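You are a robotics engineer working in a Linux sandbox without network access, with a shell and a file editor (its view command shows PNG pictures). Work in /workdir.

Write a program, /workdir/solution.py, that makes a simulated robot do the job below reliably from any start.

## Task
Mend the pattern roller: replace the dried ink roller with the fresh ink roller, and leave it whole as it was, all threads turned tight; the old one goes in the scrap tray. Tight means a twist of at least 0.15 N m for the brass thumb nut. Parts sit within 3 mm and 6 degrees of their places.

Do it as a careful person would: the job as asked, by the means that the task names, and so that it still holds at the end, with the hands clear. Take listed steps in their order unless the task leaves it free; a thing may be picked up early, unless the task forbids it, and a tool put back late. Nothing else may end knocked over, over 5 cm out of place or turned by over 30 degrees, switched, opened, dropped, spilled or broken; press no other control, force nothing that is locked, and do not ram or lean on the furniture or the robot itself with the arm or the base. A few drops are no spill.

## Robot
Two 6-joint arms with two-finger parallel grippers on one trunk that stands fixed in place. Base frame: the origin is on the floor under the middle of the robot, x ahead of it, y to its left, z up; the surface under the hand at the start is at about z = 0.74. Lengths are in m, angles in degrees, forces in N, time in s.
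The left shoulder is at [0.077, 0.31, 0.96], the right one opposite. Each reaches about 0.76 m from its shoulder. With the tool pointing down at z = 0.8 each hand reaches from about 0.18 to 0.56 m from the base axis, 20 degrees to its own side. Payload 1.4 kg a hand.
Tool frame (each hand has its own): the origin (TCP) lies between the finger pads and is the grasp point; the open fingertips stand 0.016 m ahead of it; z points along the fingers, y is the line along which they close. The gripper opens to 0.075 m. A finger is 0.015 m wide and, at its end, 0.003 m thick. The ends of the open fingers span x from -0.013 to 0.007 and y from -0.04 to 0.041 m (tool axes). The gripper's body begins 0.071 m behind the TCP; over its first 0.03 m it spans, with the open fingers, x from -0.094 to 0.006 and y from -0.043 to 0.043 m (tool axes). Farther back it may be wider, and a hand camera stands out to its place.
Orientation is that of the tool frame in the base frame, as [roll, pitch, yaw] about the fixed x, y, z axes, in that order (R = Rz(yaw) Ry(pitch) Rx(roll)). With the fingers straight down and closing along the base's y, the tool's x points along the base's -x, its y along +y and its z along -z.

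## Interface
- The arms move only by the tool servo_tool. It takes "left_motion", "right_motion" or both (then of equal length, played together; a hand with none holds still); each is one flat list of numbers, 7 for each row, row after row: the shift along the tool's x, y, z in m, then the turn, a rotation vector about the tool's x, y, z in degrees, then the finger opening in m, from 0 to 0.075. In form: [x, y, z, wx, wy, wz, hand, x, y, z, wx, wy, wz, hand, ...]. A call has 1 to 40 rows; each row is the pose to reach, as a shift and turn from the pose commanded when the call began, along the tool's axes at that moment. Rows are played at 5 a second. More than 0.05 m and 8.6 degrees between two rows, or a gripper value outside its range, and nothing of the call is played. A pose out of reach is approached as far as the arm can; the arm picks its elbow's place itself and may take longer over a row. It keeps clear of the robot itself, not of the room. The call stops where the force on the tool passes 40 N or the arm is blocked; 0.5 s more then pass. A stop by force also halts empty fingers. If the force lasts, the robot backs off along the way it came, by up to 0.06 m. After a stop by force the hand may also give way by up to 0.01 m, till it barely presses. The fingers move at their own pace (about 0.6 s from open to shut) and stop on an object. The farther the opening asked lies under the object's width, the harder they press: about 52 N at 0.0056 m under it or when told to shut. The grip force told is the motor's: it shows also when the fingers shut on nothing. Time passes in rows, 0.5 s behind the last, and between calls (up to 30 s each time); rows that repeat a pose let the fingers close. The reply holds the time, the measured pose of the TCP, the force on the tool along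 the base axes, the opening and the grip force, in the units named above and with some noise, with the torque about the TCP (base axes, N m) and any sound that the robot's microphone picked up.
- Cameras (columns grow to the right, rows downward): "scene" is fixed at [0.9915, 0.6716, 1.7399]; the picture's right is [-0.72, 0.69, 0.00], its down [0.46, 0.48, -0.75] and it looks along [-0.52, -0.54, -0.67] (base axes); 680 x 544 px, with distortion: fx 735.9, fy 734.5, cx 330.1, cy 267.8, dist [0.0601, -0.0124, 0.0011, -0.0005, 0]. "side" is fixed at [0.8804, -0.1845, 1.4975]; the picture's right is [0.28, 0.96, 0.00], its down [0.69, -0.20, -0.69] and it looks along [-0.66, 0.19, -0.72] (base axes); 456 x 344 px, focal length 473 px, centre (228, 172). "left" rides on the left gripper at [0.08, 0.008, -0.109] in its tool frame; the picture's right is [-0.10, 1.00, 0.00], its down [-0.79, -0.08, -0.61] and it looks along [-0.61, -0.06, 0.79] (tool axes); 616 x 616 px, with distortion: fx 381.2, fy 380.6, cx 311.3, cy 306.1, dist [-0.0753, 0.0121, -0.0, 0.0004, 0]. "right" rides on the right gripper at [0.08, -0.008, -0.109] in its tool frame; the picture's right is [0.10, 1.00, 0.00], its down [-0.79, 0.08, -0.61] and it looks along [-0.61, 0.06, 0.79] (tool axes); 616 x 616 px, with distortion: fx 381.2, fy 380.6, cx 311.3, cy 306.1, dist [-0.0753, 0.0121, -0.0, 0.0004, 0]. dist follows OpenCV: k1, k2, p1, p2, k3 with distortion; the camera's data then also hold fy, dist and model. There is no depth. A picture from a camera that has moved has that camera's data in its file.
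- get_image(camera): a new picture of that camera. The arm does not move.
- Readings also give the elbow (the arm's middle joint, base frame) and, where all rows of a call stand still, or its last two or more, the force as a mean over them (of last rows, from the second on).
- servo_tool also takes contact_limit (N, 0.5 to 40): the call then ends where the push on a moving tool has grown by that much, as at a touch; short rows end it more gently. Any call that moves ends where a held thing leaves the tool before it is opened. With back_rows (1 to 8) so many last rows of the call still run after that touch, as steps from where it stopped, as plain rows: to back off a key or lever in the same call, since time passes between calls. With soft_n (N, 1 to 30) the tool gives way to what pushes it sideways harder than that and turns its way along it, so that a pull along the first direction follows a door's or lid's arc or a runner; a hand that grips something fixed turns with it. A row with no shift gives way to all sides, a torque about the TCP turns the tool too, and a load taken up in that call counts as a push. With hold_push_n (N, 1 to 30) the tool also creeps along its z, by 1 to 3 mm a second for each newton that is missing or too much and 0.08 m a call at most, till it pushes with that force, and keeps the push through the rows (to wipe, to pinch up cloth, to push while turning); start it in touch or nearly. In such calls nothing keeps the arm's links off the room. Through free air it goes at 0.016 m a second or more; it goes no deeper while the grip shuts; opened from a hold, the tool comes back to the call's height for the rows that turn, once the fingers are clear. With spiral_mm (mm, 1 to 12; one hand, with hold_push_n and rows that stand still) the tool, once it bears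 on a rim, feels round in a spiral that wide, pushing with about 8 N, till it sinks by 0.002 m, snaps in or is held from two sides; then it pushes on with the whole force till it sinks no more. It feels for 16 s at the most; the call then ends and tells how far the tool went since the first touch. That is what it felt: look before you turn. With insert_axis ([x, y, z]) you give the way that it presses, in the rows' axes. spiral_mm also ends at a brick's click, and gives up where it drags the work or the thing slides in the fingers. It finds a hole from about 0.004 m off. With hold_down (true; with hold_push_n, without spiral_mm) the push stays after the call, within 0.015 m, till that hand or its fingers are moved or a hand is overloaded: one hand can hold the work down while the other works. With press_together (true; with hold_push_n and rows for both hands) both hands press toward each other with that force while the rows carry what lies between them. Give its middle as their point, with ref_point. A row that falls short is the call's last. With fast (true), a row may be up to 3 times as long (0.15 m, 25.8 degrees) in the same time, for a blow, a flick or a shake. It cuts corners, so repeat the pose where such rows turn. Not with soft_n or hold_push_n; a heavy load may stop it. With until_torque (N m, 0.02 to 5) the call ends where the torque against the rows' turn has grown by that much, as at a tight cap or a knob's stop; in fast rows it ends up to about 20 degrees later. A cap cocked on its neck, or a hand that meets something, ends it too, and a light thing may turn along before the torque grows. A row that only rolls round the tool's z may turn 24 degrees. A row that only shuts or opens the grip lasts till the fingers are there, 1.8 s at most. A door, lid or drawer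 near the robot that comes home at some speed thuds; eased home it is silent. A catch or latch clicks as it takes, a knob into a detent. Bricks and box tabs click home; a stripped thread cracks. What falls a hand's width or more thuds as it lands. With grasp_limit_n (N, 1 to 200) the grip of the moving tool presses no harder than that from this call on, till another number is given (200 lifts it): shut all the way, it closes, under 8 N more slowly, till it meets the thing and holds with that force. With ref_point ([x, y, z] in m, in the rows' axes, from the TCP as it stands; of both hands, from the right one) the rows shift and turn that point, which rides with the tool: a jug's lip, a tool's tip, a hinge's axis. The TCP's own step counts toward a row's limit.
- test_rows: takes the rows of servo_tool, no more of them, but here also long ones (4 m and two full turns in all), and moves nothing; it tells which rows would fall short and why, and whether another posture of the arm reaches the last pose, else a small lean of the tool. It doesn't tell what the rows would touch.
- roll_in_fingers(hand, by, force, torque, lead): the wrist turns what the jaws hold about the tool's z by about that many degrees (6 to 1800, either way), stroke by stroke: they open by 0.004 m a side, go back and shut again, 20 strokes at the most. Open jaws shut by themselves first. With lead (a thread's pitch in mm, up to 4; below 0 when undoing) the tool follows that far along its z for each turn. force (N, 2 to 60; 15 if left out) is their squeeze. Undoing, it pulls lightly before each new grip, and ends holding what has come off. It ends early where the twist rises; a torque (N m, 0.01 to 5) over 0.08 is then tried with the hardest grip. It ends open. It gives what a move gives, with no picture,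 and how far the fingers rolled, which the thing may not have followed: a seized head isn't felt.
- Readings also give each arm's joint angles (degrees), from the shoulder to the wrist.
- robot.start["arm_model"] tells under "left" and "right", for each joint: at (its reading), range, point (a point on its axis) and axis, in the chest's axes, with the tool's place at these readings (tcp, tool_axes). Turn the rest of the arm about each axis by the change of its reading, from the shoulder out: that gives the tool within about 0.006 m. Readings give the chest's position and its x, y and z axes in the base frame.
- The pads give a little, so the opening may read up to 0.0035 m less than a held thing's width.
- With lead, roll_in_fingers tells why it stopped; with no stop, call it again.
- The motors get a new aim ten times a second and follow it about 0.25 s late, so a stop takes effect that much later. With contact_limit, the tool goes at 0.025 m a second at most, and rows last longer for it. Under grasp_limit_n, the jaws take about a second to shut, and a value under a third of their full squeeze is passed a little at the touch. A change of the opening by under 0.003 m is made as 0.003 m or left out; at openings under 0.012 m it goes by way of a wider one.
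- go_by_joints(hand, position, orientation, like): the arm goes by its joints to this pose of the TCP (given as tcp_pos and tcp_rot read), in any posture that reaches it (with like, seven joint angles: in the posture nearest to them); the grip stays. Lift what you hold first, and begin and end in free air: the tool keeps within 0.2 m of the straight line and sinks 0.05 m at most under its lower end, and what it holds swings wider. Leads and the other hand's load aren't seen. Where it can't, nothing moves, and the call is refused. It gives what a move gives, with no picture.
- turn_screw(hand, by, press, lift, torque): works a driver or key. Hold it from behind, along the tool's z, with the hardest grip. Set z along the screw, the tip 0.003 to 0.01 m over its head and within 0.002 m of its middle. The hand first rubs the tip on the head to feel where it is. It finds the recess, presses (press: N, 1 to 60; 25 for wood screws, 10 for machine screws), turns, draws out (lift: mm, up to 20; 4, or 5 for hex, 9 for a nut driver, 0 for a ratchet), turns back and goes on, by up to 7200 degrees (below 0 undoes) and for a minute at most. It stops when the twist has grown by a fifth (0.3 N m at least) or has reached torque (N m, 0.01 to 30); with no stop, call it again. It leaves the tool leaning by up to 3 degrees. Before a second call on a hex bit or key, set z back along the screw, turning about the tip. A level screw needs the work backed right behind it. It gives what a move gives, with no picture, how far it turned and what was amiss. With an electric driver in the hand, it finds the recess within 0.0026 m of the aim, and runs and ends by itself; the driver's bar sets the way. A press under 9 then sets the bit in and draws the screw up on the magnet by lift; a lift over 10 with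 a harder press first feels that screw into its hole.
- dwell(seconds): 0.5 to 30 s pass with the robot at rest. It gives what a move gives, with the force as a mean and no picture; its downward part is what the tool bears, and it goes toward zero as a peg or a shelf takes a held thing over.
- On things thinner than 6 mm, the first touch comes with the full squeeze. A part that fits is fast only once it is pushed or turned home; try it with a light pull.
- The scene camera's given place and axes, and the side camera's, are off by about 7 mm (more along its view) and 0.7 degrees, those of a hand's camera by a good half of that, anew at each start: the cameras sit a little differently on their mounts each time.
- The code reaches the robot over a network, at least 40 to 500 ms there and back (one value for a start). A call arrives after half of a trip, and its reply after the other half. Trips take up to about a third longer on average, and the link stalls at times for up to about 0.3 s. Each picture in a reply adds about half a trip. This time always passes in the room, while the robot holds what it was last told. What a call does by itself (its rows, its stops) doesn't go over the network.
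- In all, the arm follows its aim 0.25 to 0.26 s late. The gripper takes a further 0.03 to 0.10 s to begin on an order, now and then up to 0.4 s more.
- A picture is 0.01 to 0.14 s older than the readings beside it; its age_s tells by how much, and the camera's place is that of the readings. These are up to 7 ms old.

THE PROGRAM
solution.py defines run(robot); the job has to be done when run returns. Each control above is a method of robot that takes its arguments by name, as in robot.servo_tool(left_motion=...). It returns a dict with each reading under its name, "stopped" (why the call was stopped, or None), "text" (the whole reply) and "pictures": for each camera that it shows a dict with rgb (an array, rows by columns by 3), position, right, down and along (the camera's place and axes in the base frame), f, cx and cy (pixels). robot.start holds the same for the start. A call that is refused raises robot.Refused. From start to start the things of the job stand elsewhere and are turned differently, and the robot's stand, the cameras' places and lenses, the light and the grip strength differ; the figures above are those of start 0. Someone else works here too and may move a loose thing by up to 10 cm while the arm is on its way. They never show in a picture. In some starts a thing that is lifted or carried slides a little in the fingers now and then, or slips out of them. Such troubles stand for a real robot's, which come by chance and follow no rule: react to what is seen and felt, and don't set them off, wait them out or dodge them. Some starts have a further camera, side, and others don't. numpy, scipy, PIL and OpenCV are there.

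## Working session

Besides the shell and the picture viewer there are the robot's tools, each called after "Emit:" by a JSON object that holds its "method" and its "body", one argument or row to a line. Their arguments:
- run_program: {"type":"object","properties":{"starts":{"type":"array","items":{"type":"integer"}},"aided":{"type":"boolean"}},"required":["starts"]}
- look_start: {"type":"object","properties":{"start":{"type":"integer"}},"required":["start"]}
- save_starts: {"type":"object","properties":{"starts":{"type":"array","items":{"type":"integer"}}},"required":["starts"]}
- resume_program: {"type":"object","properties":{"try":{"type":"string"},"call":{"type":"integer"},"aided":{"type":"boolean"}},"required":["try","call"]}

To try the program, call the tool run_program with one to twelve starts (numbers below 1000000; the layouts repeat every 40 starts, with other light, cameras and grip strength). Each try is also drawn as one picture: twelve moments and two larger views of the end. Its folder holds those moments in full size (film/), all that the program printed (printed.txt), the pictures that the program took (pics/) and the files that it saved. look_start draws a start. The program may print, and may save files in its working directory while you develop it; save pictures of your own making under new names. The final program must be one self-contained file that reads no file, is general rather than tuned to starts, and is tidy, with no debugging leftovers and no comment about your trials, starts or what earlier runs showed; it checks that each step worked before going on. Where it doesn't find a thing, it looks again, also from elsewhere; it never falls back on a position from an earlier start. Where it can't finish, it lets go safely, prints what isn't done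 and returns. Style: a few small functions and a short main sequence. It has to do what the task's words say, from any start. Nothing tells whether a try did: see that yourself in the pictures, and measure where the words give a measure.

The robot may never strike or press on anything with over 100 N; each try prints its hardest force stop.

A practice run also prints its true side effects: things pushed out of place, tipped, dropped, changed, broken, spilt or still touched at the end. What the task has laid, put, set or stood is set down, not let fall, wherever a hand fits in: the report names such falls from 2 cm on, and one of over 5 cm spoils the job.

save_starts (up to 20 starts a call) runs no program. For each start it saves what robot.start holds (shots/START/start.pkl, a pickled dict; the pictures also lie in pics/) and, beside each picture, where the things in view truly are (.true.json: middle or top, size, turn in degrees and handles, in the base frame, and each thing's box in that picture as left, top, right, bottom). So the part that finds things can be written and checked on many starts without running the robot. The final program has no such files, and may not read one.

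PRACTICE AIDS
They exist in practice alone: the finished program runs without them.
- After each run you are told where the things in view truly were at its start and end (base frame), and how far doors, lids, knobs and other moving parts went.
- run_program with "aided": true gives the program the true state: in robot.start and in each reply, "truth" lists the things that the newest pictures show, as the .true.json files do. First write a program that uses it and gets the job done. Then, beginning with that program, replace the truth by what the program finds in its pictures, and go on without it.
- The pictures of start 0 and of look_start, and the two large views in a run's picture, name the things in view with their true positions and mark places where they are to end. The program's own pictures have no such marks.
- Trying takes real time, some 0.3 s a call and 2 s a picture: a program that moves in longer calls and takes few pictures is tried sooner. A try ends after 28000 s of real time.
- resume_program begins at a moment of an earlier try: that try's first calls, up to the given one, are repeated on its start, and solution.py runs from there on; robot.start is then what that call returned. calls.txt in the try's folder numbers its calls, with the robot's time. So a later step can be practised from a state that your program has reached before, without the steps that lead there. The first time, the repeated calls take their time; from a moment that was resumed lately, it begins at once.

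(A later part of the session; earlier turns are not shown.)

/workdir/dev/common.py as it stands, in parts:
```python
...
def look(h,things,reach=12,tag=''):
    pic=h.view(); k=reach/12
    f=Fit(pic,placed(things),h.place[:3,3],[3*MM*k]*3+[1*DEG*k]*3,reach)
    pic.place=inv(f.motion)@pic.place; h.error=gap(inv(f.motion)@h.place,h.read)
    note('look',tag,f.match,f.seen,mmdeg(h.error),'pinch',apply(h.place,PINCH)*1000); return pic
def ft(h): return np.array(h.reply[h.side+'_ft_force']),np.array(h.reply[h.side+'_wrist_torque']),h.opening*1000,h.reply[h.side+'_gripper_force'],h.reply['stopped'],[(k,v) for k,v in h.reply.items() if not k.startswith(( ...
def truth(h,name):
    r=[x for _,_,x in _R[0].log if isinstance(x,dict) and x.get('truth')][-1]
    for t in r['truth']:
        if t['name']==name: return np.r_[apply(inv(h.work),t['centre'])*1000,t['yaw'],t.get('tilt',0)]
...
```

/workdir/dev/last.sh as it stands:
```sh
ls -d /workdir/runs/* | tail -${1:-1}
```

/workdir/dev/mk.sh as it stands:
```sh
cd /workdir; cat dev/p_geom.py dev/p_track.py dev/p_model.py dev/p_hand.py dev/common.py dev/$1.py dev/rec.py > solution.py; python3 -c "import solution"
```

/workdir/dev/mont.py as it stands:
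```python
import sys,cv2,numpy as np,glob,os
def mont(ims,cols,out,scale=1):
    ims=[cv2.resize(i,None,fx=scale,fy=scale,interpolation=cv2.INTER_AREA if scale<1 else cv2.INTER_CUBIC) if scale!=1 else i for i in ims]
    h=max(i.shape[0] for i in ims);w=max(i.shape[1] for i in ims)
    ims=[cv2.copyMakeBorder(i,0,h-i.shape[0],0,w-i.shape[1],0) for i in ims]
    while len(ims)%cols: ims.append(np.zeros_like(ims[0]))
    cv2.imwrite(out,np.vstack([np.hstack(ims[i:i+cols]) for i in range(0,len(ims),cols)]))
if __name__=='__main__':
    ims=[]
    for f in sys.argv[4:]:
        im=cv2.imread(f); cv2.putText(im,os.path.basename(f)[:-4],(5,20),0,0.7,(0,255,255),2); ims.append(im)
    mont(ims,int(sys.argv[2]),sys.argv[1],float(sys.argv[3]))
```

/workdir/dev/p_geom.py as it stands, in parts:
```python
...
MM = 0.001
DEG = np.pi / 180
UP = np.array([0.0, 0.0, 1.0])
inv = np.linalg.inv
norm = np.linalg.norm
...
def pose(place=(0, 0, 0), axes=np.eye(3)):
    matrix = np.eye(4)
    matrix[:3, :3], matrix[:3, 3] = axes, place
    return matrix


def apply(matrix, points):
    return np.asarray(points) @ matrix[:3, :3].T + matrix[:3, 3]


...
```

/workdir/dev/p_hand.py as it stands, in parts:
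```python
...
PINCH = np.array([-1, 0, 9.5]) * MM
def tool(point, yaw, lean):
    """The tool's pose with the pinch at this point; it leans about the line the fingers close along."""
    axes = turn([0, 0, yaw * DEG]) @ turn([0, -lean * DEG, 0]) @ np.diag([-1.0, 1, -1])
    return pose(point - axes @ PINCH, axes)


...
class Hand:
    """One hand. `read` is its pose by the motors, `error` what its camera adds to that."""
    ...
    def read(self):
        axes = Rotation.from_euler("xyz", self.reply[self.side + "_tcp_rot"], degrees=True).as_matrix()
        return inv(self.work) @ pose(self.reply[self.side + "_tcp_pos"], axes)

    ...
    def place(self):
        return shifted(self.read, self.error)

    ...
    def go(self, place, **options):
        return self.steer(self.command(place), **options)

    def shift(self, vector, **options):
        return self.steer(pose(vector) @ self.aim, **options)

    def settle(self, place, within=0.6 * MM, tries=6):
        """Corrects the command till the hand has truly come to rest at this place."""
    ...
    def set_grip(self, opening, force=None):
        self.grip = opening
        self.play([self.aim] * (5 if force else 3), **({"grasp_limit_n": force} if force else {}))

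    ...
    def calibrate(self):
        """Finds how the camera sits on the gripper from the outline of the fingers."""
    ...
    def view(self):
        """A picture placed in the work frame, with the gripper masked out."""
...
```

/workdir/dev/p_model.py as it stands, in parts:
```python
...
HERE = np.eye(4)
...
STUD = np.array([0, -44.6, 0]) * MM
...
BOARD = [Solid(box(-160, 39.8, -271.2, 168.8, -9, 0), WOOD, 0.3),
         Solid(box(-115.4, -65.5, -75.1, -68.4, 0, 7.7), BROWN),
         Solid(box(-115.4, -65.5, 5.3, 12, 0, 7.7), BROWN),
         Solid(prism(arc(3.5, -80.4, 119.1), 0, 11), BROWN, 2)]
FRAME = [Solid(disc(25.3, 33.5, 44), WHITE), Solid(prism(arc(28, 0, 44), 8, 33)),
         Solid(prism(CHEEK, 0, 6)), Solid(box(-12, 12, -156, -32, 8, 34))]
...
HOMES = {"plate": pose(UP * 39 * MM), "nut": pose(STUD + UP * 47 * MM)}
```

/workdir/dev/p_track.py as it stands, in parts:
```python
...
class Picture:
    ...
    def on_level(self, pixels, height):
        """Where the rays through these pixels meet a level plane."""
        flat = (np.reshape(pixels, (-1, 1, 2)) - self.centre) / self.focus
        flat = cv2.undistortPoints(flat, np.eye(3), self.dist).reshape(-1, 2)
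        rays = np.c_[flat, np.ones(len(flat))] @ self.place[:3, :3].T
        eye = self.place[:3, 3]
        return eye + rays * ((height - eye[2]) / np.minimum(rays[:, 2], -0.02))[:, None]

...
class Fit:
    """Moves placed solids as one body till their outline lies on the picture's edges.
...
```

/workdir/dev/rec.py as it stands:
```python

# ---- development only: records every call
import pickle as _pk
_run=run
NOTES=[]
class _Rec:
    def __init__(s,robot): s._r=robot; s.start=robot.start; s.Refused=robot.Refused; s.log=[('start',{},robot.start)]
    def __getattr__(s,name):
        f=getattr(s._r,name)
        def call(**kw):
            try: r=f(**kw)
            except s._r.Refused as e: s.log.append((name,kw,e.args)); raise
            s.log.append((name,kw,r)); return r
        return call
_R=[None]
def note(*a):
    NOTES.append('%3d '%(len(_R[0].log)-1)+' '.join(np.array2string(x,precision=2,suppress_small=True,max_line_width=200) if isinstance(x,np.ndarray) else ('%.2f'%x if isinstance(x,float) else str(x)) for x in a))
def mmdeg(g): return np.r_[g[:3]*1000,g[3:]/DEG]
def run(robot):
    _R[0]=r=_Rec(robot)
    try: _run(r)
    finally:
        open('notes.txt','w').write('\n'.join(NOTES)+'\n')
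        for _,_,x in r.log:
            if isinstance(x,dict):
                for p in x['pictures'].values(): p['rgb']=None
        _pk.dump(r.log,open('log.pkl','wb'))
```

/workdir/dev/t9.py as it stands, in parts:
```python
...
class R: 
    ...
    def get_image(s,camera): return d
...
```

Emit:
{"method": "run_program", "body": {
  "starts": [0],
  "aided": true
}}

```text
start 0: the program ran to its end; ended at 236 s after 125 calls; force stops 0; side effects: none; picture: runs/009_start0/film.png
truly, at the start (base frame, m): stamp wheel middle [0.47, 0.045, 0.77], turned -90.0 degrees; fresh ink roller middle [0.47, 0.123, 0.762], turned -54.0 degrees; side plate middle [0.47, -0.001, 0.788], turned -90.0 degrees; brass thumb nut middle [0.47, -0.043, 0.796], turned -90.0 degrees; dried ink roller middle [0.47, 0.001, 0.77], turned -90.0 degrees; roller scrap top [0.395, -0.215, 0.753], turned -90.0 degrees; scrap tray middle [0.395, -0.215, 0.761], turned -90.0 degrees; pattern roller board middle [0.41, -0.05, 0.75], turned -90.0 degrees; roller frame middle [0.47, -0.047, 0.775], turned -90.0 degrees; glitter jar middle [0.42, 0.66, 0.768], turned -80.0 degrees; glue bottle middle [0.5, 0.65, 0.8], turned -110.0 degrees; word stamp middle [0.57, -0.28, 0.777], turned -90.0 degrees; note card middle [0.567, 0.52, 0.741], turned -90.0 degrees; word stamp middle [0.57, -0.38, 0.777], turned -90.0 degrees; ink pad middle [0.62, 0.37, 0.748], turned -90.0 degrees; craft mat middle [0.62, -0.03, 0.741], turned -90.0 degrees
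truly, at the end (base frame, m): stamp wheel middle [0.469, 0.046, 0.77], turned -89.0 degrees; fresh ink roller middle [0.47, 0.123, 0.762], turned -54.0 degrees; side plate middle [0.47, 0.0, 0.788], turned -90.0 degrees; brass thumb nut middle [0.471, -0.042, 0.802], turned 29.0 degrees; dried ink roller middle [0.47, 0.002, 0.77], turned -89.0 degrees; roller scrap top [0.395, -0.215, 0.753], turned -90.0 degrees; roller frame middle [0.471, -0.046, 0.775], turned -89.0 degrees; pattern roller board middle [0.41, -0.05, 0.75], turned -90.0 degrees; craft mat middle [0.62, -0.03, 0.741], turned -90.0 degrees; scrap tray middle [0.395, -0.215, 0.761], turned -90.0 degrees; card offcut middle [0.65, -0.215, 0.741], turned -168.0 degrees; word stamp middle [0.57, -0.28, 0.777], turned -90.0 degrees; ink pad middle [0.62, 0.23, 0.748], turned -90.0 degrees; word stamp middle [0.57, -0.38, 0.777], turned -90.0 degrees; marker middle [0.675, -0.33, 0.747], turned -96.0 degrees; tag punch lever middle [0.855, -0.05, 0.838], turned to -0.0 degrees (shut 0.0, open 26.0)
truly, parts that move: tag punch lever turns from 0 (shut) to 26 (open) degrees: -0 at the start, -0 to -0 on the way, -0 at the end
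```

```bash
cd /workdir; d=$(dev/last.sh); head -24 $d/notes.txt | cut -c1-200; grep ' nut' $d/notes.txt; tail -12 $d/notes.txt| cut -c1-200;  python3 dev/mont.py v/m.png 4 0.6 $(ls $d/pics/*right.png | sed -n '3p;5p;6p;7p') $(ls $d/pics/*right.png | tail -4)
```

```text
bash: dev/last.sh: Permission denied
head: cannot open '/notes.txt' for reading: No such file or directory
grep: /notes.txt: No such file or directory
tail: cannot open '/notes.txt' for reading: No such file or directory
ls: cannot access '/pics/*right.png': No such file or directory
ls: cannot access '/pics/*right.png': No such file or directory
Traceback (most recent call last):
  File "/workdir/dev/mont.py", line 12, in <module>
    mont(ims,int(sys.argv[2]),sys.argv[1],float(sys.argv[3]))
    ~~~~^^^^^^^^^^^^^^^^^^^^^^^^^^^^^^^^^^^^^^^^^^^^^^^^^^^^^
  File "/workdir/dev/mont.py", line 4, in mont
    h=max(i.shape[0] for i in ims);w=max(i.shape[1] for i in ims)
ValueError: max() iterable argument is empty
```

View /workdir/v/m.png

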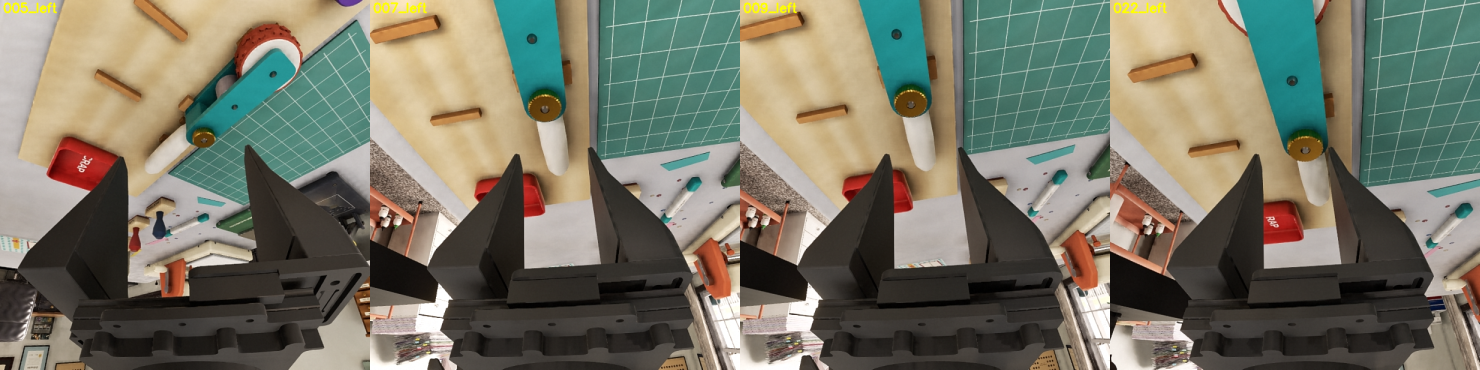

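```bash
cd /workdir; chmod +x dev/last.sh; d=$(dev/last.sh); head -24 $d/notes.txt | cut -c1-200; grep ' nut' $d/notes.txt; tail -12 $d/notes.txt| cut -c1-200;  python3 dev/mont.py v/m.png 4 0.6 $(ls $d/pics/*right.png | sed -n '3p;5p;6p;7p') $(ls $d/pics/*right.png | tail -4)
```

```text
  3 cal True
  4 look  0.86 521 [-0.03 -2.36 -1.58 -0.84 -0.42  0.6 ] pinch [-62.57  -1.49 128.1 ]
  4 [-1, -1, -1, -1, -1, 10, 17, 19, 20, 22, 23, 23, 24, 23, 23, 22, 21, 19]
  6 look  0.83 587 [-0.79 -0.81 -1.56 -0.77  0.01  0.98] pinch [ -2.62 -41.76  75.39]
  8 look  0.82 560 [-1.15 -0.42 -1.23 -0.71 -0.11  1.06] pinch [  0.32 -42.83  60.64]
 11 grip [1.  1.4 0.3] [ 0.06  0.02 -0.02] 22.80 18.50 None []
 12 turn [ 1.2  1.1 -2. ] [-0.06 -0.03 -0.05] 22.80 18.40 None [] [ -0.5  -44.79  51.43]
 14 look  0.81 612 [ 0.16 -0.47 -1.37 -1.09 -0.3   0.88] pinch [  1.83 -44.17  51.78]
 17 look  0.71 428 [ 0.29 -2.56 -1.37 -0.78  0.39  0.44] pinch [  0.61 -45.86  50.96]
 17 nut 0 [  0. -45.  47.  51.   0.] [  0. -49.  26. -89.   0.]
 18 grip [-2.2 -1.9 -0.5] [ 0.03 -0.01 -0.03] 23.10 18.70 None []
 19 turn [-4.3 -1.5  0.3] [ 0.03 -0.07 -0.05] 23.10 18.90 None [] [  0.23 -46.26  50.29]
 23 look  0.73 452 [-0.19 -2.69 -1.67 -0.71  0.08  0.72] pinch [ -0.18 -43.49  51.01]
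 23 nut 1 [   0.  -45.   48. -171.    0.] [  0. -49.  26. -90.   0.]
 24 grip [0.9 0.8 1.1] [-0.03  0.04  0.06] 22.80 18.90 None []
 25 turn [-4.2 -2.9 -2. ] [-0.05 -0.05 -0.05] 22.80 18.80 None [] [ -0.   -46.42  51.27]
 29 look  0.65 408 [-0.35 -3.75 -1.68 -0.67  0.13  0.16] pinch [  0.63 -44.21  51.38]
 29 nut 2 [  0. -44.  48. -33.   0.] [  0. -48.  26. -89.   0.]
 30 grip [ 0.3 -1.6  0. ] [ 0.05 -0.05 -0.03] 23.10 19.10 None []
 31 turn [-3.8 -1.9 -2. ] [-0.05 -0.03 -0.03] 23.10 19.00 None [] [ -0.22 -45.94  51.98]
 35 look  0.66 404 [-0.05 -3.51 -1.93 -0.67  0.03  0.3 ] pinch [  0.44 -42.51  52.25]
 35 nut 3 [  0. -44.  48. 107.   0.] [  0. -48.  26. -89.   0.]
 36 grip [-4.  -2.2 -0.3] [ 0.07 -0.03 -0.01] 23.10 19.90 None []
 37 turn [-4.2 -3.4  0.4] [ 0.04 -0.04  0.05] 23.10 19.60 None [] [ -0.24 -46.24  51.31]
 17 nut 0 [  0. -45.  47.  51.   0.] [  0. -49.  26. -89.   0.]
 23 nut 1 [   0.  -45.   48. -171.    0.] [  0. -49.  26. -90.   0.]
 29 nut 2 [  0. -44.  48. -33.   0.] [  0. -48.  26. -89.   0.]
 35 nut 3 [  0. -44.  48. 107.   0.] [  0. -48.  26. -89.   0.]
 41 nut 4 [   0.  -44.   49. -115.    0.] [  0. -48.  26. -89.   0.]
 47 nut 5 [  0. -44.  49.  25.   0.] [  1. -48.  26. -89.   0.]
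 53 nut 6 [  0. -44.  50. 164.   0.] [  0. -48.  26. -89.   0.]
 59 nut 7 [  0. -44.  50. -58.   0.] [  0. -48.  26. -89.   0.]
 65 nut 8 [  0. -44.  50.  82.   0.] [  0. -48.  26. -89.   0.]
 71 nut 9 [   0.  -44.   51. -139.    0.] [  0. -48.  26. -89.   0.]
 77 nut 10 [  0. -44.  51.  -3.   0.] [  1. -48.  26. -89.   0.]
 83 nut 11 [  0. -44.  52. 137.   0.] [  1. -48.  26. -89.   0.]
 89 nut 12 [  0. -44.  52. -84.   0.] [  0. -48.  26. -90.   0.]
 95 nut 13 [  0. -43.  52.  55.   0.] [  1. -47.  26. -89.   0.]
101 nut 14 [   0.  -43.   53. -165.    0.] [  1. -47.  26. -89.   0.]
107 nut 15 [  0. -43.  53. -30.   0.] [  1. -47.  26. -89.   0.]
113 nut 16 [  1. -43.  53. 111.   0.] [  1. -47.  26. -89.   0.]
119 nut 17 [   1.  -43.   53. -110.    0.] [  1. -47.  26. -89.   0.]
125 nut 18 [  1. -43.  53.  29.   0.] [  1. -47.  26. -89.   0.]
108 grip [-2.  -1.7 -0.2] [ 0.01  0.   -0.01] 22.80 17.50 None []
109 turn [-3.  -1.1  2.7] [ 0.03 -0.02 -0.06] 22.80 17.50 None [] [ -0.02 -45.47  57.37]
113 look  0.71 440 [ 0.63 -3.77 -1.74 -0.73  0.28  0.1 ] pinch [  2.19 -44.81  57.47]
113 nut 16 [  1. -43.  53. 111.   0.] [  1. -47.  26. -89.   0.]
114 grip [ 0.7  0.2 -0.3] [ 0.   -0.02  0.01] 23.10 18.00 None []
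115 turn [-1.7 -1.3  1.6] [0.02 0.   0.  ] 23.10 17.90 None [] [  0.48 -45.43  57.22]
119 look  0.71 446 [ 0.37 -3.55 -1.51 -0.71  0.11  0.2 ] pinch [ -0.27 -43.17  57.57]
119 nut 17 [   1.  -43.   53. -110.    0.] [  1. -47.  26. -89.   0.]
120 grip [1.8 0.6 1.4] [-0.05  0.    0.02] 22.80 18.30 None []
121 turn [-3.9 -2.2  0.8] [-0.02  0.   -0.04] 22.40 17.70 None [] [  0.45 -46.94  57.65]
125 look  0.74 460 [ 0.51 -3.64 -1.7  -0.73  0.09  0.22] pinch [  0.17 -44.2   57.48]
125 nut 18 [  1. -43.  53.  29.   0.] [  1. -47.  26. -89.   0.]
```

View /workdir/v/m.png

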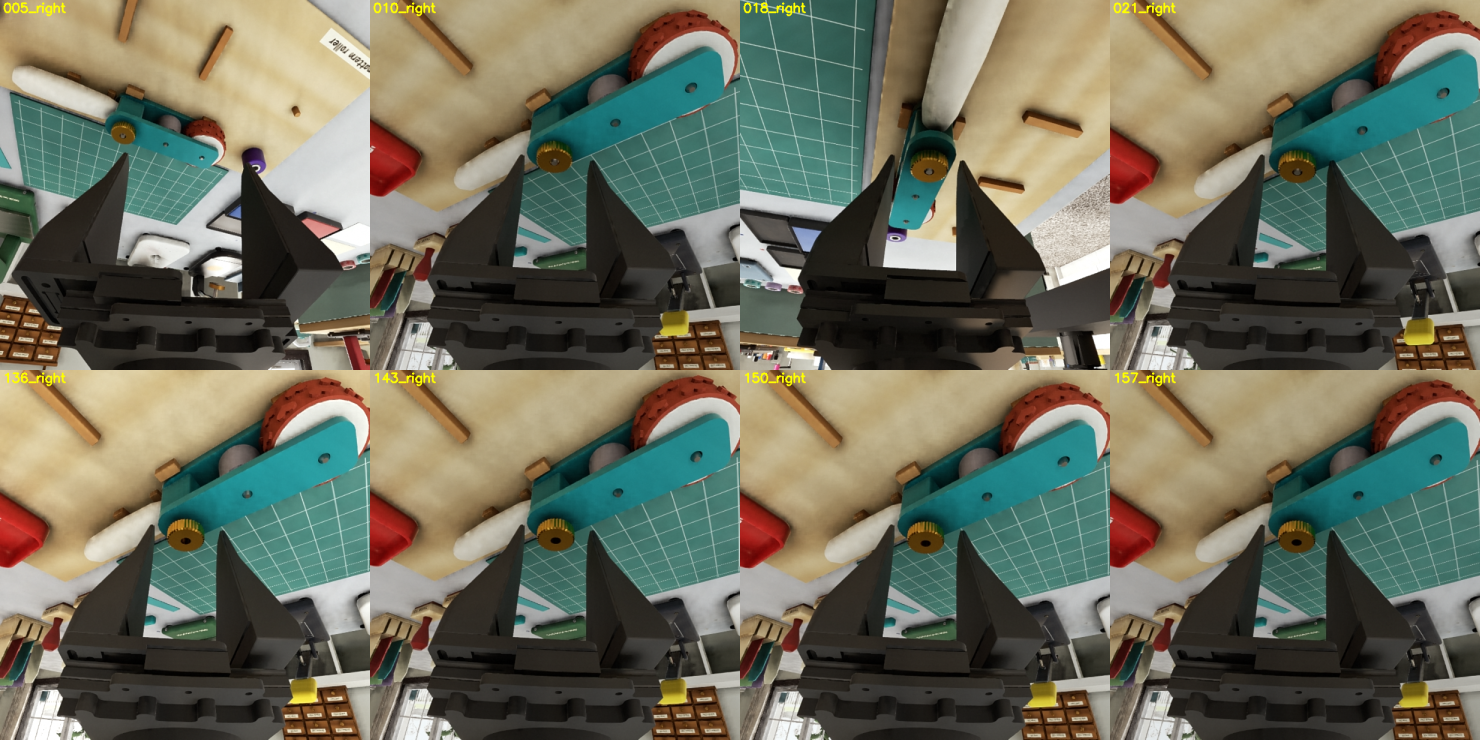

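```bash
cd /workdir; cat >> dev/common.py <<'EOF'
def resume(robot,side,run,err):
    L=_pk.load(open('/workdir/runs/%s/log.pkl'%run,'rb')); s0=L[0][2]
    th={t['name']:t for t in s0['truth']} if 'truth' in s0 else None
    c=np.array(th['side plate']['centre']); W=pose([c[0],c[1]+.002,.749])
    note(sorted(robot.start.keys()))
    robot.start={**s0,**robot.dwell(seconds=.5)}
    h=Hand(robot,side,W); h.error=np.r_[np.array(err[:3])*MM,np.array(err[3:])*DEG]; note('cal',h.calibrate())
    return h
EOF
cat > dev/e6.py <<'EOF'
def run(robot):
    h=resume(robot,'right','009_start0',[0.5,-3.6,-1.7,-.73,.1,.2]); things=dict(HOMES); del things['nut']
    L=15; N=STUD+np.array([.001,.001,.0565]); look(h,things)
    h.go(tool(N,-40,L)); h.settle(tool(N,-40,L),1*MM); h.set_grip(0,15); note('grip',*ft(h))
    h.shift([0,0,.004],speed=.01); note('up',*ft(h),apply(h.place,PINCH)*1000); look(h,things)
    h.shift([0,0,.025],speed=.02); note('up',*ft(h)); look(h,things)
    P=np.array([-.0804,.1191,.0085]); P=np.array([-.09,-.032,.0085])
    h.go(tool(P+UP*.06,20,L)); look(h,things); h.go(tool(P+UP*.01,20,L)); look(h,things)
    h.go(tool(P-UP*.004,20,L),speed=.01,contact_limit=5,rest=0); note('down',*ft(h)); h.set_grip(.045); h.shift([0,0,.07]); look(h,things)
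    G=np.array([0,0,.042]); h.grip=.05
    h.go(tool(G+UP*.04,90,L)); look(h,things); h.go(tool(G+UP*.01,90,L)); look(h,things); h.go(tool(G,90,L),speed=.02); h.settle(tool(G,90,L)); look(h,things)
    h.set_grip(0,25); note('grip',*ft(h)); look(h,things)
    for dz in(.004,.006,.008,.02):
        h.shift([0,0,dz],speed=.01); note('up',*ft(h)); h.view(); note(truth(h,'side plate'),truth(h,'roller frame'))
    P=np.array([-.125,.03,.006])
    h.go(tool(P+UP*.07,90,L)); h.view(); h.go(tool(P+UP*.01,90,L)); h.view()
    h.go(tool(P-UP*.004,90,L),speed=.01,contact_limit=5,rest=0); note('down',*ft(h)); h.set_grip(.055); h.shift([0,0,.07]); h.view()
    h.grip=.075
    for p,y,l in(((0,0,.075),90,15),((0,0,.06),45,15),((0,-.01,.06),0,15),((0,0,.06),-40,15),((0,-.02,.07),0,45),((0,-.03,.07),60,40),((-.05,0,.13),20,15)):
        h.go(tool(np.array(p),y,l)); h.view()
    robot.get_image(camera='side'); robot.get_image(camera='scene')
EOF
dev/mk.sh e6
```

```text
(no output)
```

Emit:
{"method": "resume_program", "body": {
  "try": "009_start0",
  "call": 124,
  "aided": true
}}

```text
start 0: the program ran to its end; ended at 323 s after 61 calls; force stops 0; side effects: none; picture: runs/010_start0/film.png
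truly, at the start (base frame, m): stamp wheel middle [0.47, 0.045, 0.77], turned -90.0 degrees; fresh ink roller middle [0.47, 0.123, 0.762], turned -54.0 degrees; side plate middle [0.47, -0.001, 0.788], turned -90.0 degrees; brass thumb nut middle [0.47, -0.043, 0.796], turned -90.0 degrees; dried ink roller middle [0.47, 0.001, 0.77], turned -90.0 degrees; roller scrap top [0.395, -0.215, 0.753], turned -90.0 degrees; scrap tray middle [0.395, -0.215, 0.761], turned -90.0 degrees; pattern roller board middle [0.41, -0.05, 0.75], turned -90.0 degrees; roller frame middle [0.47, -0.047, 0.775], turned -90.0 degrees; glitter jar middle [0.42, 0.66, 0.768], turned -80.0 degrees; glue bottle middle [0.5, 0.65, 0.8], turned -110.0 degrees; word stamp middle [0.57, -0.28, 0.777], turned -90.0 degrees; note card middle [0.567, 0.52, 0.741], turned -90.0 degrees; word stamp middle [0.57, -0.38, 0.777], turned -90.0 degrees; ink pad middle [0.62, 0.37, 0.748], turned -90.0 degrees; craft mat middle [0.62, -0.03, 0.741], turned -90.0 degrees
truly, at the end (base frame, m): stamp wheel middle [0.469, 0.046, 0.77], turned -89.0 degrees; fresh ink roller middle [0.47, 0.123, 0.762], turned -54.0 degrees; side plate middle [0.344, 0.03, 0.757], turned -89.0 degrees; brass thumb nut middle [0.382, -0.031, 0.754], turned 88.0 degrees; dried ink roller middle [0.47, 0.002, 0.77], turned -89.0 degrees; roller scrap top [0.395, -0.215, 0.753], turned -90.0 degrees; roller frame middle [0.471, -0.046, 0.775], turned -89.0 degrees; pattern roller board middle [0.41, -0.05, 0.75], turned -90.0 degrees; craft mat middle [0.62, -0.03, 0.741], turned -90.0 degrees; scrap tray middle [0.395, -0.215, 0.761], turned -90.0 degrees; ink pad middle [0.62, 0.23, 0.748], turned -90.0 degrees; word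 stamp middle [0.57, -0.28, 0.777], turned -90.0 degrees; card offcut middle [0.65, -0.215, 0.741], turned -168.0 degrees; ink pad middle [0.62, 0.37, 0.748], turned -90.0 degrees; glitter jar middle [0.42, 0.66, 0.768], turned -80.0 degrees; note card middle [0.567, 0.52, 0.741], turned -90.0 degrees
truly, parts that move: tag punch lever turns from 0 (shut) to 26 (open) degrees: -0 at the start, -0 to -0 on the way, -0 at the end
```

```bash
cd /workdir; d=$(dev/last.sh); echo $d; cut -c1-200 $d/notes.txt; ls $d/pics/*.png | wc -l
```

```text
/workdir/runs/010_start0
  0 ['arm_model', 'chest axes', 'chest position', 'clock', 'left_elbow', 'left_ft_force', 'left_gripper_force', 'left_joint angles', 'left_mean force', 'left_opening', 'left_tcp_pos', 'left_tcp_rot', 
  2 cal True
  3 look  0.74 460 [ 0.31 -3.49 -1.64 -0.7   0.15  0.23] pinch [ -0.04 -44.04  57.54]
  5 grip [0.4 0.9 2.1] [-0.02  0.03  0.01] 23.10 11.20 None []
  6 up [-0.8  0.4 -0.6] [-0.02 -0.08  0.02] 23.10 12.10 None [] [  0.39 -44.39  57.43]
  7 look  0.74 447 [-0.39 -3.18 -2.09 -0.74  0.2   0.32] pinch [ -0.31 -44.09  56.99]
  8 up [ 1.8  1.3 -1.1] [0.01 0.   0.  ] 23.10 11.40 None []
  9 look  0.80 531 [-0.58 -2.56 -2.14 -0.69  0.09  0.42] pinch [  0.33 -43.55  81.84]
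 11 look  0.82 443 [-0.38 -3.69 -1.26 -1.12 -0.24  0.34] pinch [-90.03 -34.51  66.21]
 13 look  0.72 334 [ 0.58 -2.85 -1.28 -0.96 -0.37  0.74] pinch [-87.98 -31.53  18.4 ]
 14 down [-0.5 -0.5  0.5] [-0.01 -0.03 -0.02] 23.10 11.40 stopped in row 10 (right hand): the force on the tool changed by as much as was asked; the commanded pose now lies on the row's line, as far a
 17 look  0.84 475 [-1.36 -2.48 -1.35 -1.15 -0.33  0.61] pinch [-91.66 -32.88  75.42]
 19 look  0.90 757 [ 0.64 -1.32 -2.1  -0.82  0.01  0.53] pinch [ 2.09  1.65 80.7 ]
 21 look  0.88 750 [ 0.9  -2.32 -2.93 -0.98 -0.03  0.41] pinch [-2.8  -1.81 47.84]
 27 look  0.87 753 [ 1.4  -2.97 -3.22 -1.08 -0.01  0.32] pinch [ 0.81 -0.23 41.37]
 28 grip [-2.8 -2.4 -0.4] [-0.01  0.03 -0.01] 31.60 23.70 None []
 29 look  0.62 449 [ 0.98 -2.94 -4.9  -0.83  0.62  0.14] pinch [ 0.08 -0.09 42.19]
 30 up [-1.6 -1.5  0.4] [ 0.   -0.02  0.02] 31.60 23.60 None []
 31 [  0.  -1.  45. -90.   0.] [  1. -47.  26. -89.   0.]
 32 up [-0.6 -0.7 -0.6] [0.   0.02 0.01] 31.60 23.80 None []
 33 [  1.  -1.  49. -90.   0.] [  1. -47.  26. -89.   0.]
 34 up [-0.7  0.  -1. ] [ 0.01 -0.02  0.01] 31.60 23.70 None []
 35 [  1.   0.  57. -90.   0.] [  1. -47.  26. -89.   0.]
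 36 up [3.7 2.8 0.3] [ 0.02 -0.02  0.03] 31.60 23.90 None []
 37 [  0.  -1.  77. -90.   0.] [  1. -47.  26. -89.   0.]
 42 down [ 0.1 -0.4  1.2] [ 0.01 -0.01 -0.02] 31.60 23.90 stopped in row 7 (right hand): the force on the tool changed by as much as was asked; the commanded pose now lies on the row's line, as far al
27
```

```bash
cd /workdir; d=$(dev/last.sh); python3 dev/mont.py v/m.png 4 0.62 $(ls $d/pics/*right.png | tail -8); python3 dev/mont.py v/m2.png 5 0.5 $(ls $d/pics/*right.png | head -n -8 | tail -15)
```

```text
(no output)
```

View /workdir/v/m.png

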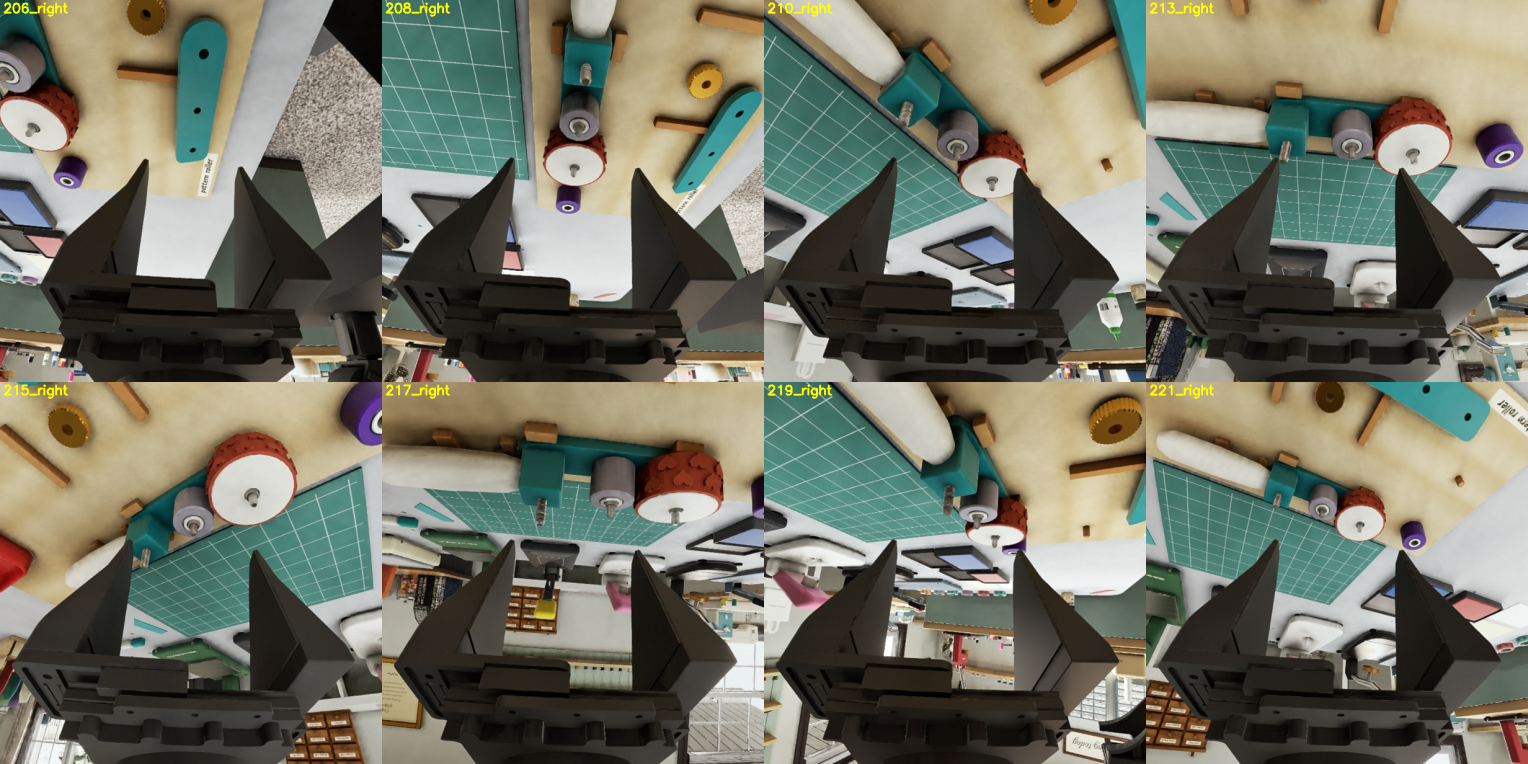

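View /workdir/v/m2.png

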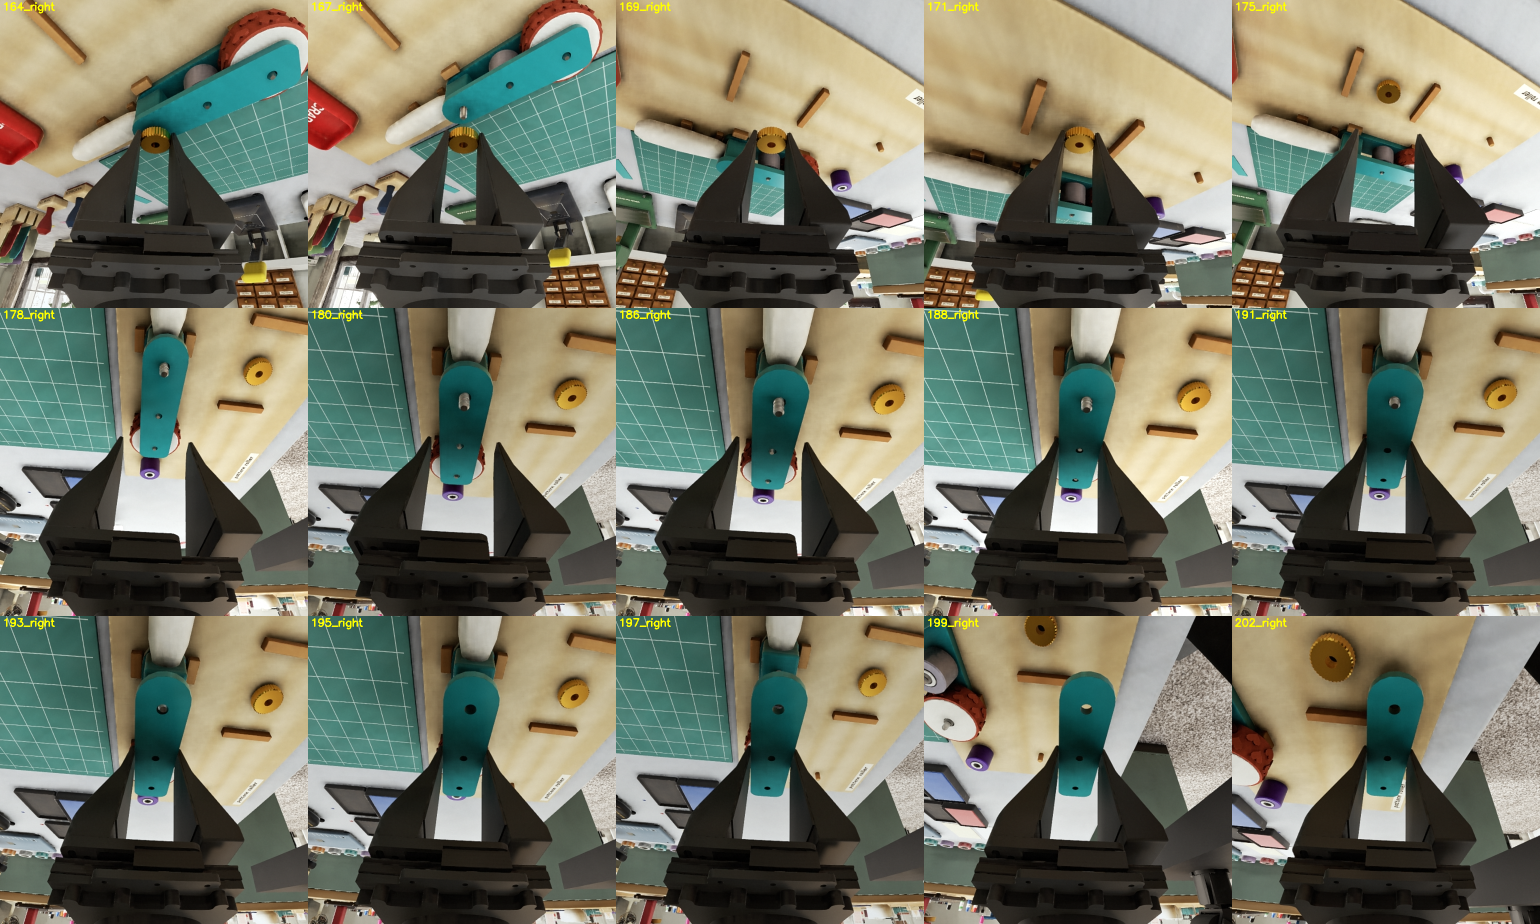

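```bash
cd /workdir; python3 - <<'EOF'
import cv2,sys
sys.path.insert(0,'dev')
from mont import mont
p='runs/010_start0/pics/'
a=cv2.imread(p+'217_right.png')[40:260,60:580]; b=cv2.imread(p+'213_right.png')[100:320,100:616]
mont([cv2.resize(x,None,fx=2.6,fy=2.6,interpolation=cv2.INTER_CUBIC) for x in(a,b)],1,'v/m.png',1)
EOF
```

```text
(no output)
```

View /workdir/v/m.png

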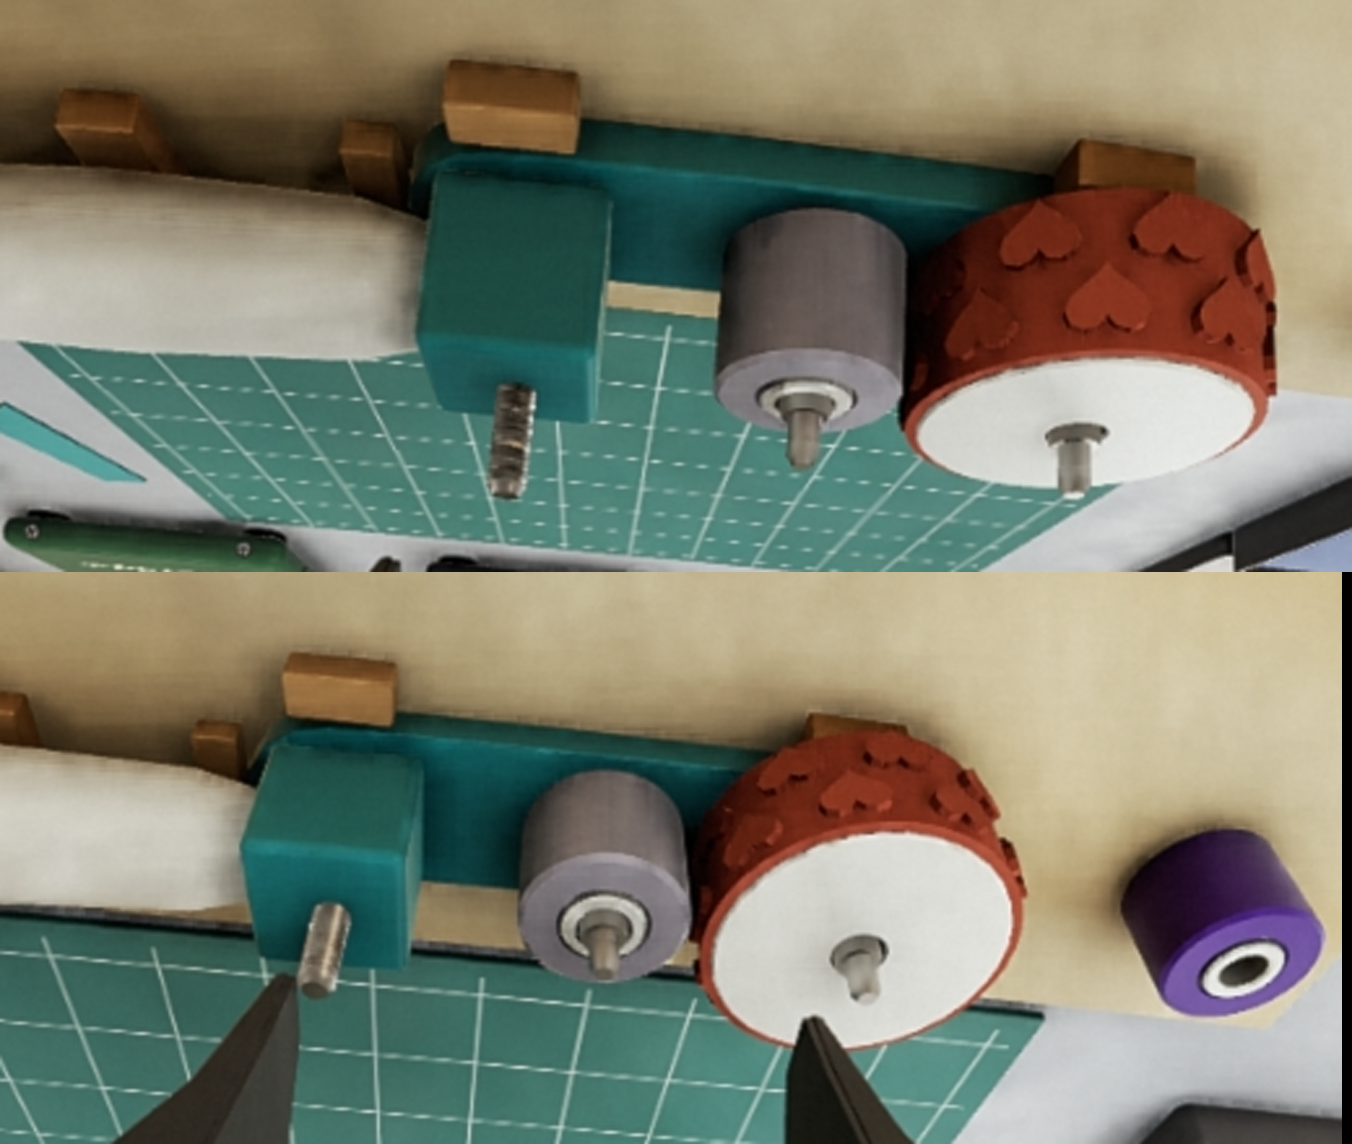

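```bash
cd /workdir; cat dev/model0.py; cat > dev/load.py <<'EOF'
import sys,pickle,glob,os
sys.path.insert(0,'/workdir/dev')
for _p in('geom','track','model','hand'): exec(open('/workdir/dev/p_%s.py'%_p).read())
from mont import mont
np.set_printoptions(precision=2,suppress=True,linewidth=170)
def mmdeg(g): return np.r_[g[:3]*1000,g[3:]/DEG]
def rgb(f): return cv2.imread(f)[...,::-1].copy()
def calls(run):
    """the log with the pictures put back"""
    d='/workdir/runs/'+run if '/' not in run else run
    L=pickle.load(open(d+'/log.pkl','rb')); fs=sorted(glob.glob(d+'/pics/*.png'),key=lambda f:int(os.path.basename(f).split('_')[0]))
    n=sum(1 for c in L if c[0]=='get_image'); later=fs[len(fs)-n:]; k=0
    for name,kw,r in L:
        if name=='get_image':
            assert kw['camera'] in later[k]; r['pictures'][kw['camera']]['file']=later[k]; k+=1
    for c,p in L[0][2]['pictures'].items(): p['file']=d+'/pics/000_%s.png'%c
    return L
def data(p): return {**p,'rgb':rgb(p['file'])}
def draw(pic,fit=None,outline=None,s=2):
    im=cv2.resize(pic.rgb[...,::-1].astype(np.uint8),None,fx=s,fy=s,interpolation=cv2.INTER_CUBIC)
    for f in (fit if isinstance(fit,list) else [fit] if fit else []):
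        o=f.outline
        if not hasattr(f,'found') or len(f.found)!=len(o.pixels): continue
        for p,ok in zip(o.pixels,f.found): cv2.circle(im,tuple(((p+.5)*s-.5).round().astype(int).tolist()),1,(0,255,0) if ok else (255,0,255),-1)
    if outline is not None:
        for p in outline.pixels: cv2.circle(im,tuple(((p+.5)*s-.5).round().astype(int).tolist()),1,(255,0,0),-1)
    return im
class Replay:
    def __init__(s,start): s.start=start; s.next=None
    def get_image(s,camera): return {'pictures':{camera:data(s.next)}}
def handviews(run,side,W,err,start=None):
    L=calls(run); R=Replay(start or L[0][2]); h=Hand(R,side,W); h.error=np.r_[np.array(err[:3])*MM,np.array(err[3:])*DEG]; out=[]; cal=False
    for i,(name,kw,r) in enumerate(L):
        if name=='get_image' and kw['camera']==side:
            R.next=r['pictures'][side]
            if not cal: cal=h.calibrate(); continue
            out.append(dict(pic=h.view(),pivot=h.place[:3,3],tcp=h.place,read=h.read,mount=h.mount,i=i,file=R.next['file'],opening=h.opening,truth=r.get('truth')))
        elif isinstance(r,dict) and side+'_tcp_pos' in r: h.reply=r
    return out
EOF
cat > dev/t10.py <<'EOF'
from load import *
W=pose([.47,.001,.749])
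V=handviews('010_start0','right',W,[.5,-2.5,-2,-.9,-.1,.4])
out=[]
for v in V[-7:]:
    S=[(s,HERE) for s in BOARD+FRAME[:3]]
    f=Fit(v['pic'],S,v['pivot'],[.004]*3+[1.5*DEG]*3,16); v['pic'].place=inv(f.motion)@v['pic'].place; print(v['file'],f.match,f.seen)
pickle.dump([(v['file'],v['pic'].place) for v in V[-7:]],open('/tmp/pl.pkl','wb'))
# manual points: (view, crop origin, zoomed pixel)
def px(o,p): return np.array(o)+(np.array(p)+.5)/2.6-.5
A=V[-3]['pic'];B=V[-4]['pic']
print(V[-3]['file'],V[-4]['file'])
def tri(pa,pb):
    M=np.zeros((3,3));b=np.zeros(3)
    for pic,p in((A,px((60,40),pa)),(B,px((100,100),np.array(pb)-[0,572]))):
        e=pic.place[:3,3]; d=pic.on_level(p,0)[0]-e; d/=norm(d); Q=np.eye(3)-np.outer(d,d); M+=Q; b+=Q@e
    return np.linalg.solve(M,b)*1000
EOF
sed -i 's/A=V\[-3\]/A=V[-3]/' dev/t10.py; cat >> dev/t10.py <<'EOF'
for n,a,b in[('cleat a low',(452,60),(290,655)),('cleat a top',(443,100),(284,683)),('cleat b top',(579,110),(397,691)),('cleat b in',(577,152),(393,724)),('cleat a in',(450,143),(287,716)),('cleat2 a',(1080,140),(808,715)),('block',(418,330),(242,845)),('block',(603,345),(410,855)),('block',(592,421),(405,968)),('stud',(506,493),(314,988)),('pin',(801,462),(605,973)),('pin2',(1073,492),(865,994)),('endcleat',(342,148),(192,738)),('endcleat',(390,150),(238,740))]: print(n,tri(a,b))
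EOF
cd dev; python3 t10.py
```

```text
P0=dict(bx0=-160,bx1=40,by0=-271,by1=169,bz=0.,barx0=-115,barx1=-65,bar1=-58,bar2=22,barw=3.5,barz=8,pw=16,py0=-64,py1=60,pr0=15,pr1=8,pz0=36,pz1=42,wr=26,wz=34,wy=44,nr=12,ny=-44,nz=52,pegx=-85,pegy=135,pegr=3.5,pegz=12,hr=3.4,h1=0.,h2=44.)
def model(P):
    g=type('g',(),P)
    plate=np.vstack([arc(g.pw-g.pr1,g.py1-g.pr1,g.pr1,0,90,8),arc(-g.pw+g.pr1,g.py1-g.pr1,g.pr1,90,180,8),arc(-g.pw+g.pr0,g.py0+g.pr0,g.pr0,180,270,10),arc(g.pw-g.pr0,g.py0+g.pr0,g.pr0,270,360,10)])
    return dict(board=(box(g.bx0,g.bx1,g.by0,g.by1,-9,g.bz),WOOD,.5),
      bar1=(box(g.barx0,g.barx1,g.bar1-g.barw,g.bar1+g.barw,0,g.barz),BAR,1),
      bar2=(box(g.barx0,g.barx1,g.bar2-g.barw,g.bar2+g.barw,0,g.barz),BAR,1),
      peg=(prism(arc(g.pegx,g.pegy,g.pegr,n=16),0,g.pegz),BAR,1),
      plate=(prism(plate,g.pz0,g.pz1),TEAL,1),
      hole1=(prism(arc(0,g.h1,g.hr,n=24),g.pz1-.01,g.pz1),-np.array([0,.5,.5])/.5,1),
      hole2=(prism(arc(0,g.h2,g.hr,n=24),g.pz1-.01,g.pz1),-np.array([0,.5,.5])/.5,1),
      disc=(prism(arc(0,g.wy,g.wr),g.wz-.01,g.wz),WHITE,1),
      wheel=(prism(arc(0,44,28),8,33.5),None,1),
      lower=(prism(plate,0,6),None,1),
      handle=(box(-12,12,-156,-60,8,32),None,1),
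      nut=(prism(arc(0,g.ny,g.nr),42,g.nz),BRASS,.5))
def solids(P): return [(Solid(*v),np.eye(4)) for v in model(P).values()]
/workdir/runs/010_start0/pics/208_right.png 0.8906752411575563 554
/workdir/runs/010_start0/pics/210_right.png 0.8590308370044053 390
/workdir/runs/010_start0/pics/213_right.png 0.7012658227848101 277
/workdir/runs/010_start0/pics/215_right.png 0.8181818181818182 351
/workdir/runs/010_start0/pics/217_right.png 0.3793103448275862 121
/workdir/runs/010_start0/pics/219_right.png 0.7123287671232876 312
/workdir/runs/010_start0/pics/221_right.png 0.7599118942731278 345
/workdir/runs/010_start0/pics/217_right.png /workdir/runs/010_start0/pics/215_right.png
cleat a low [-41.43 -39.19   2.64]
cleat a top [-40.07 -40.53   7.51]
cleat b top [-22.71 -27.83  -5.25]
cleat b in [-20.94 -28.72   0.84]
cleat a in [-36.94 -40.88  11.59]
cleat2 a [ 21.1   48.17 -27.3 ]
block [-34.79 -45.31  37.07]
block [-12.82 -25.93  27.68]
block [ -3.61 -30.6   38.88]
stud [-17.07 -38.85  53.38]
pin [13.65  1.93 38.65]
pin2 [21.87 46.04 45.37]
endcleat [-47.48 -50.82  21.38]
endcleat [-40.84 -47.6   16.48]
```

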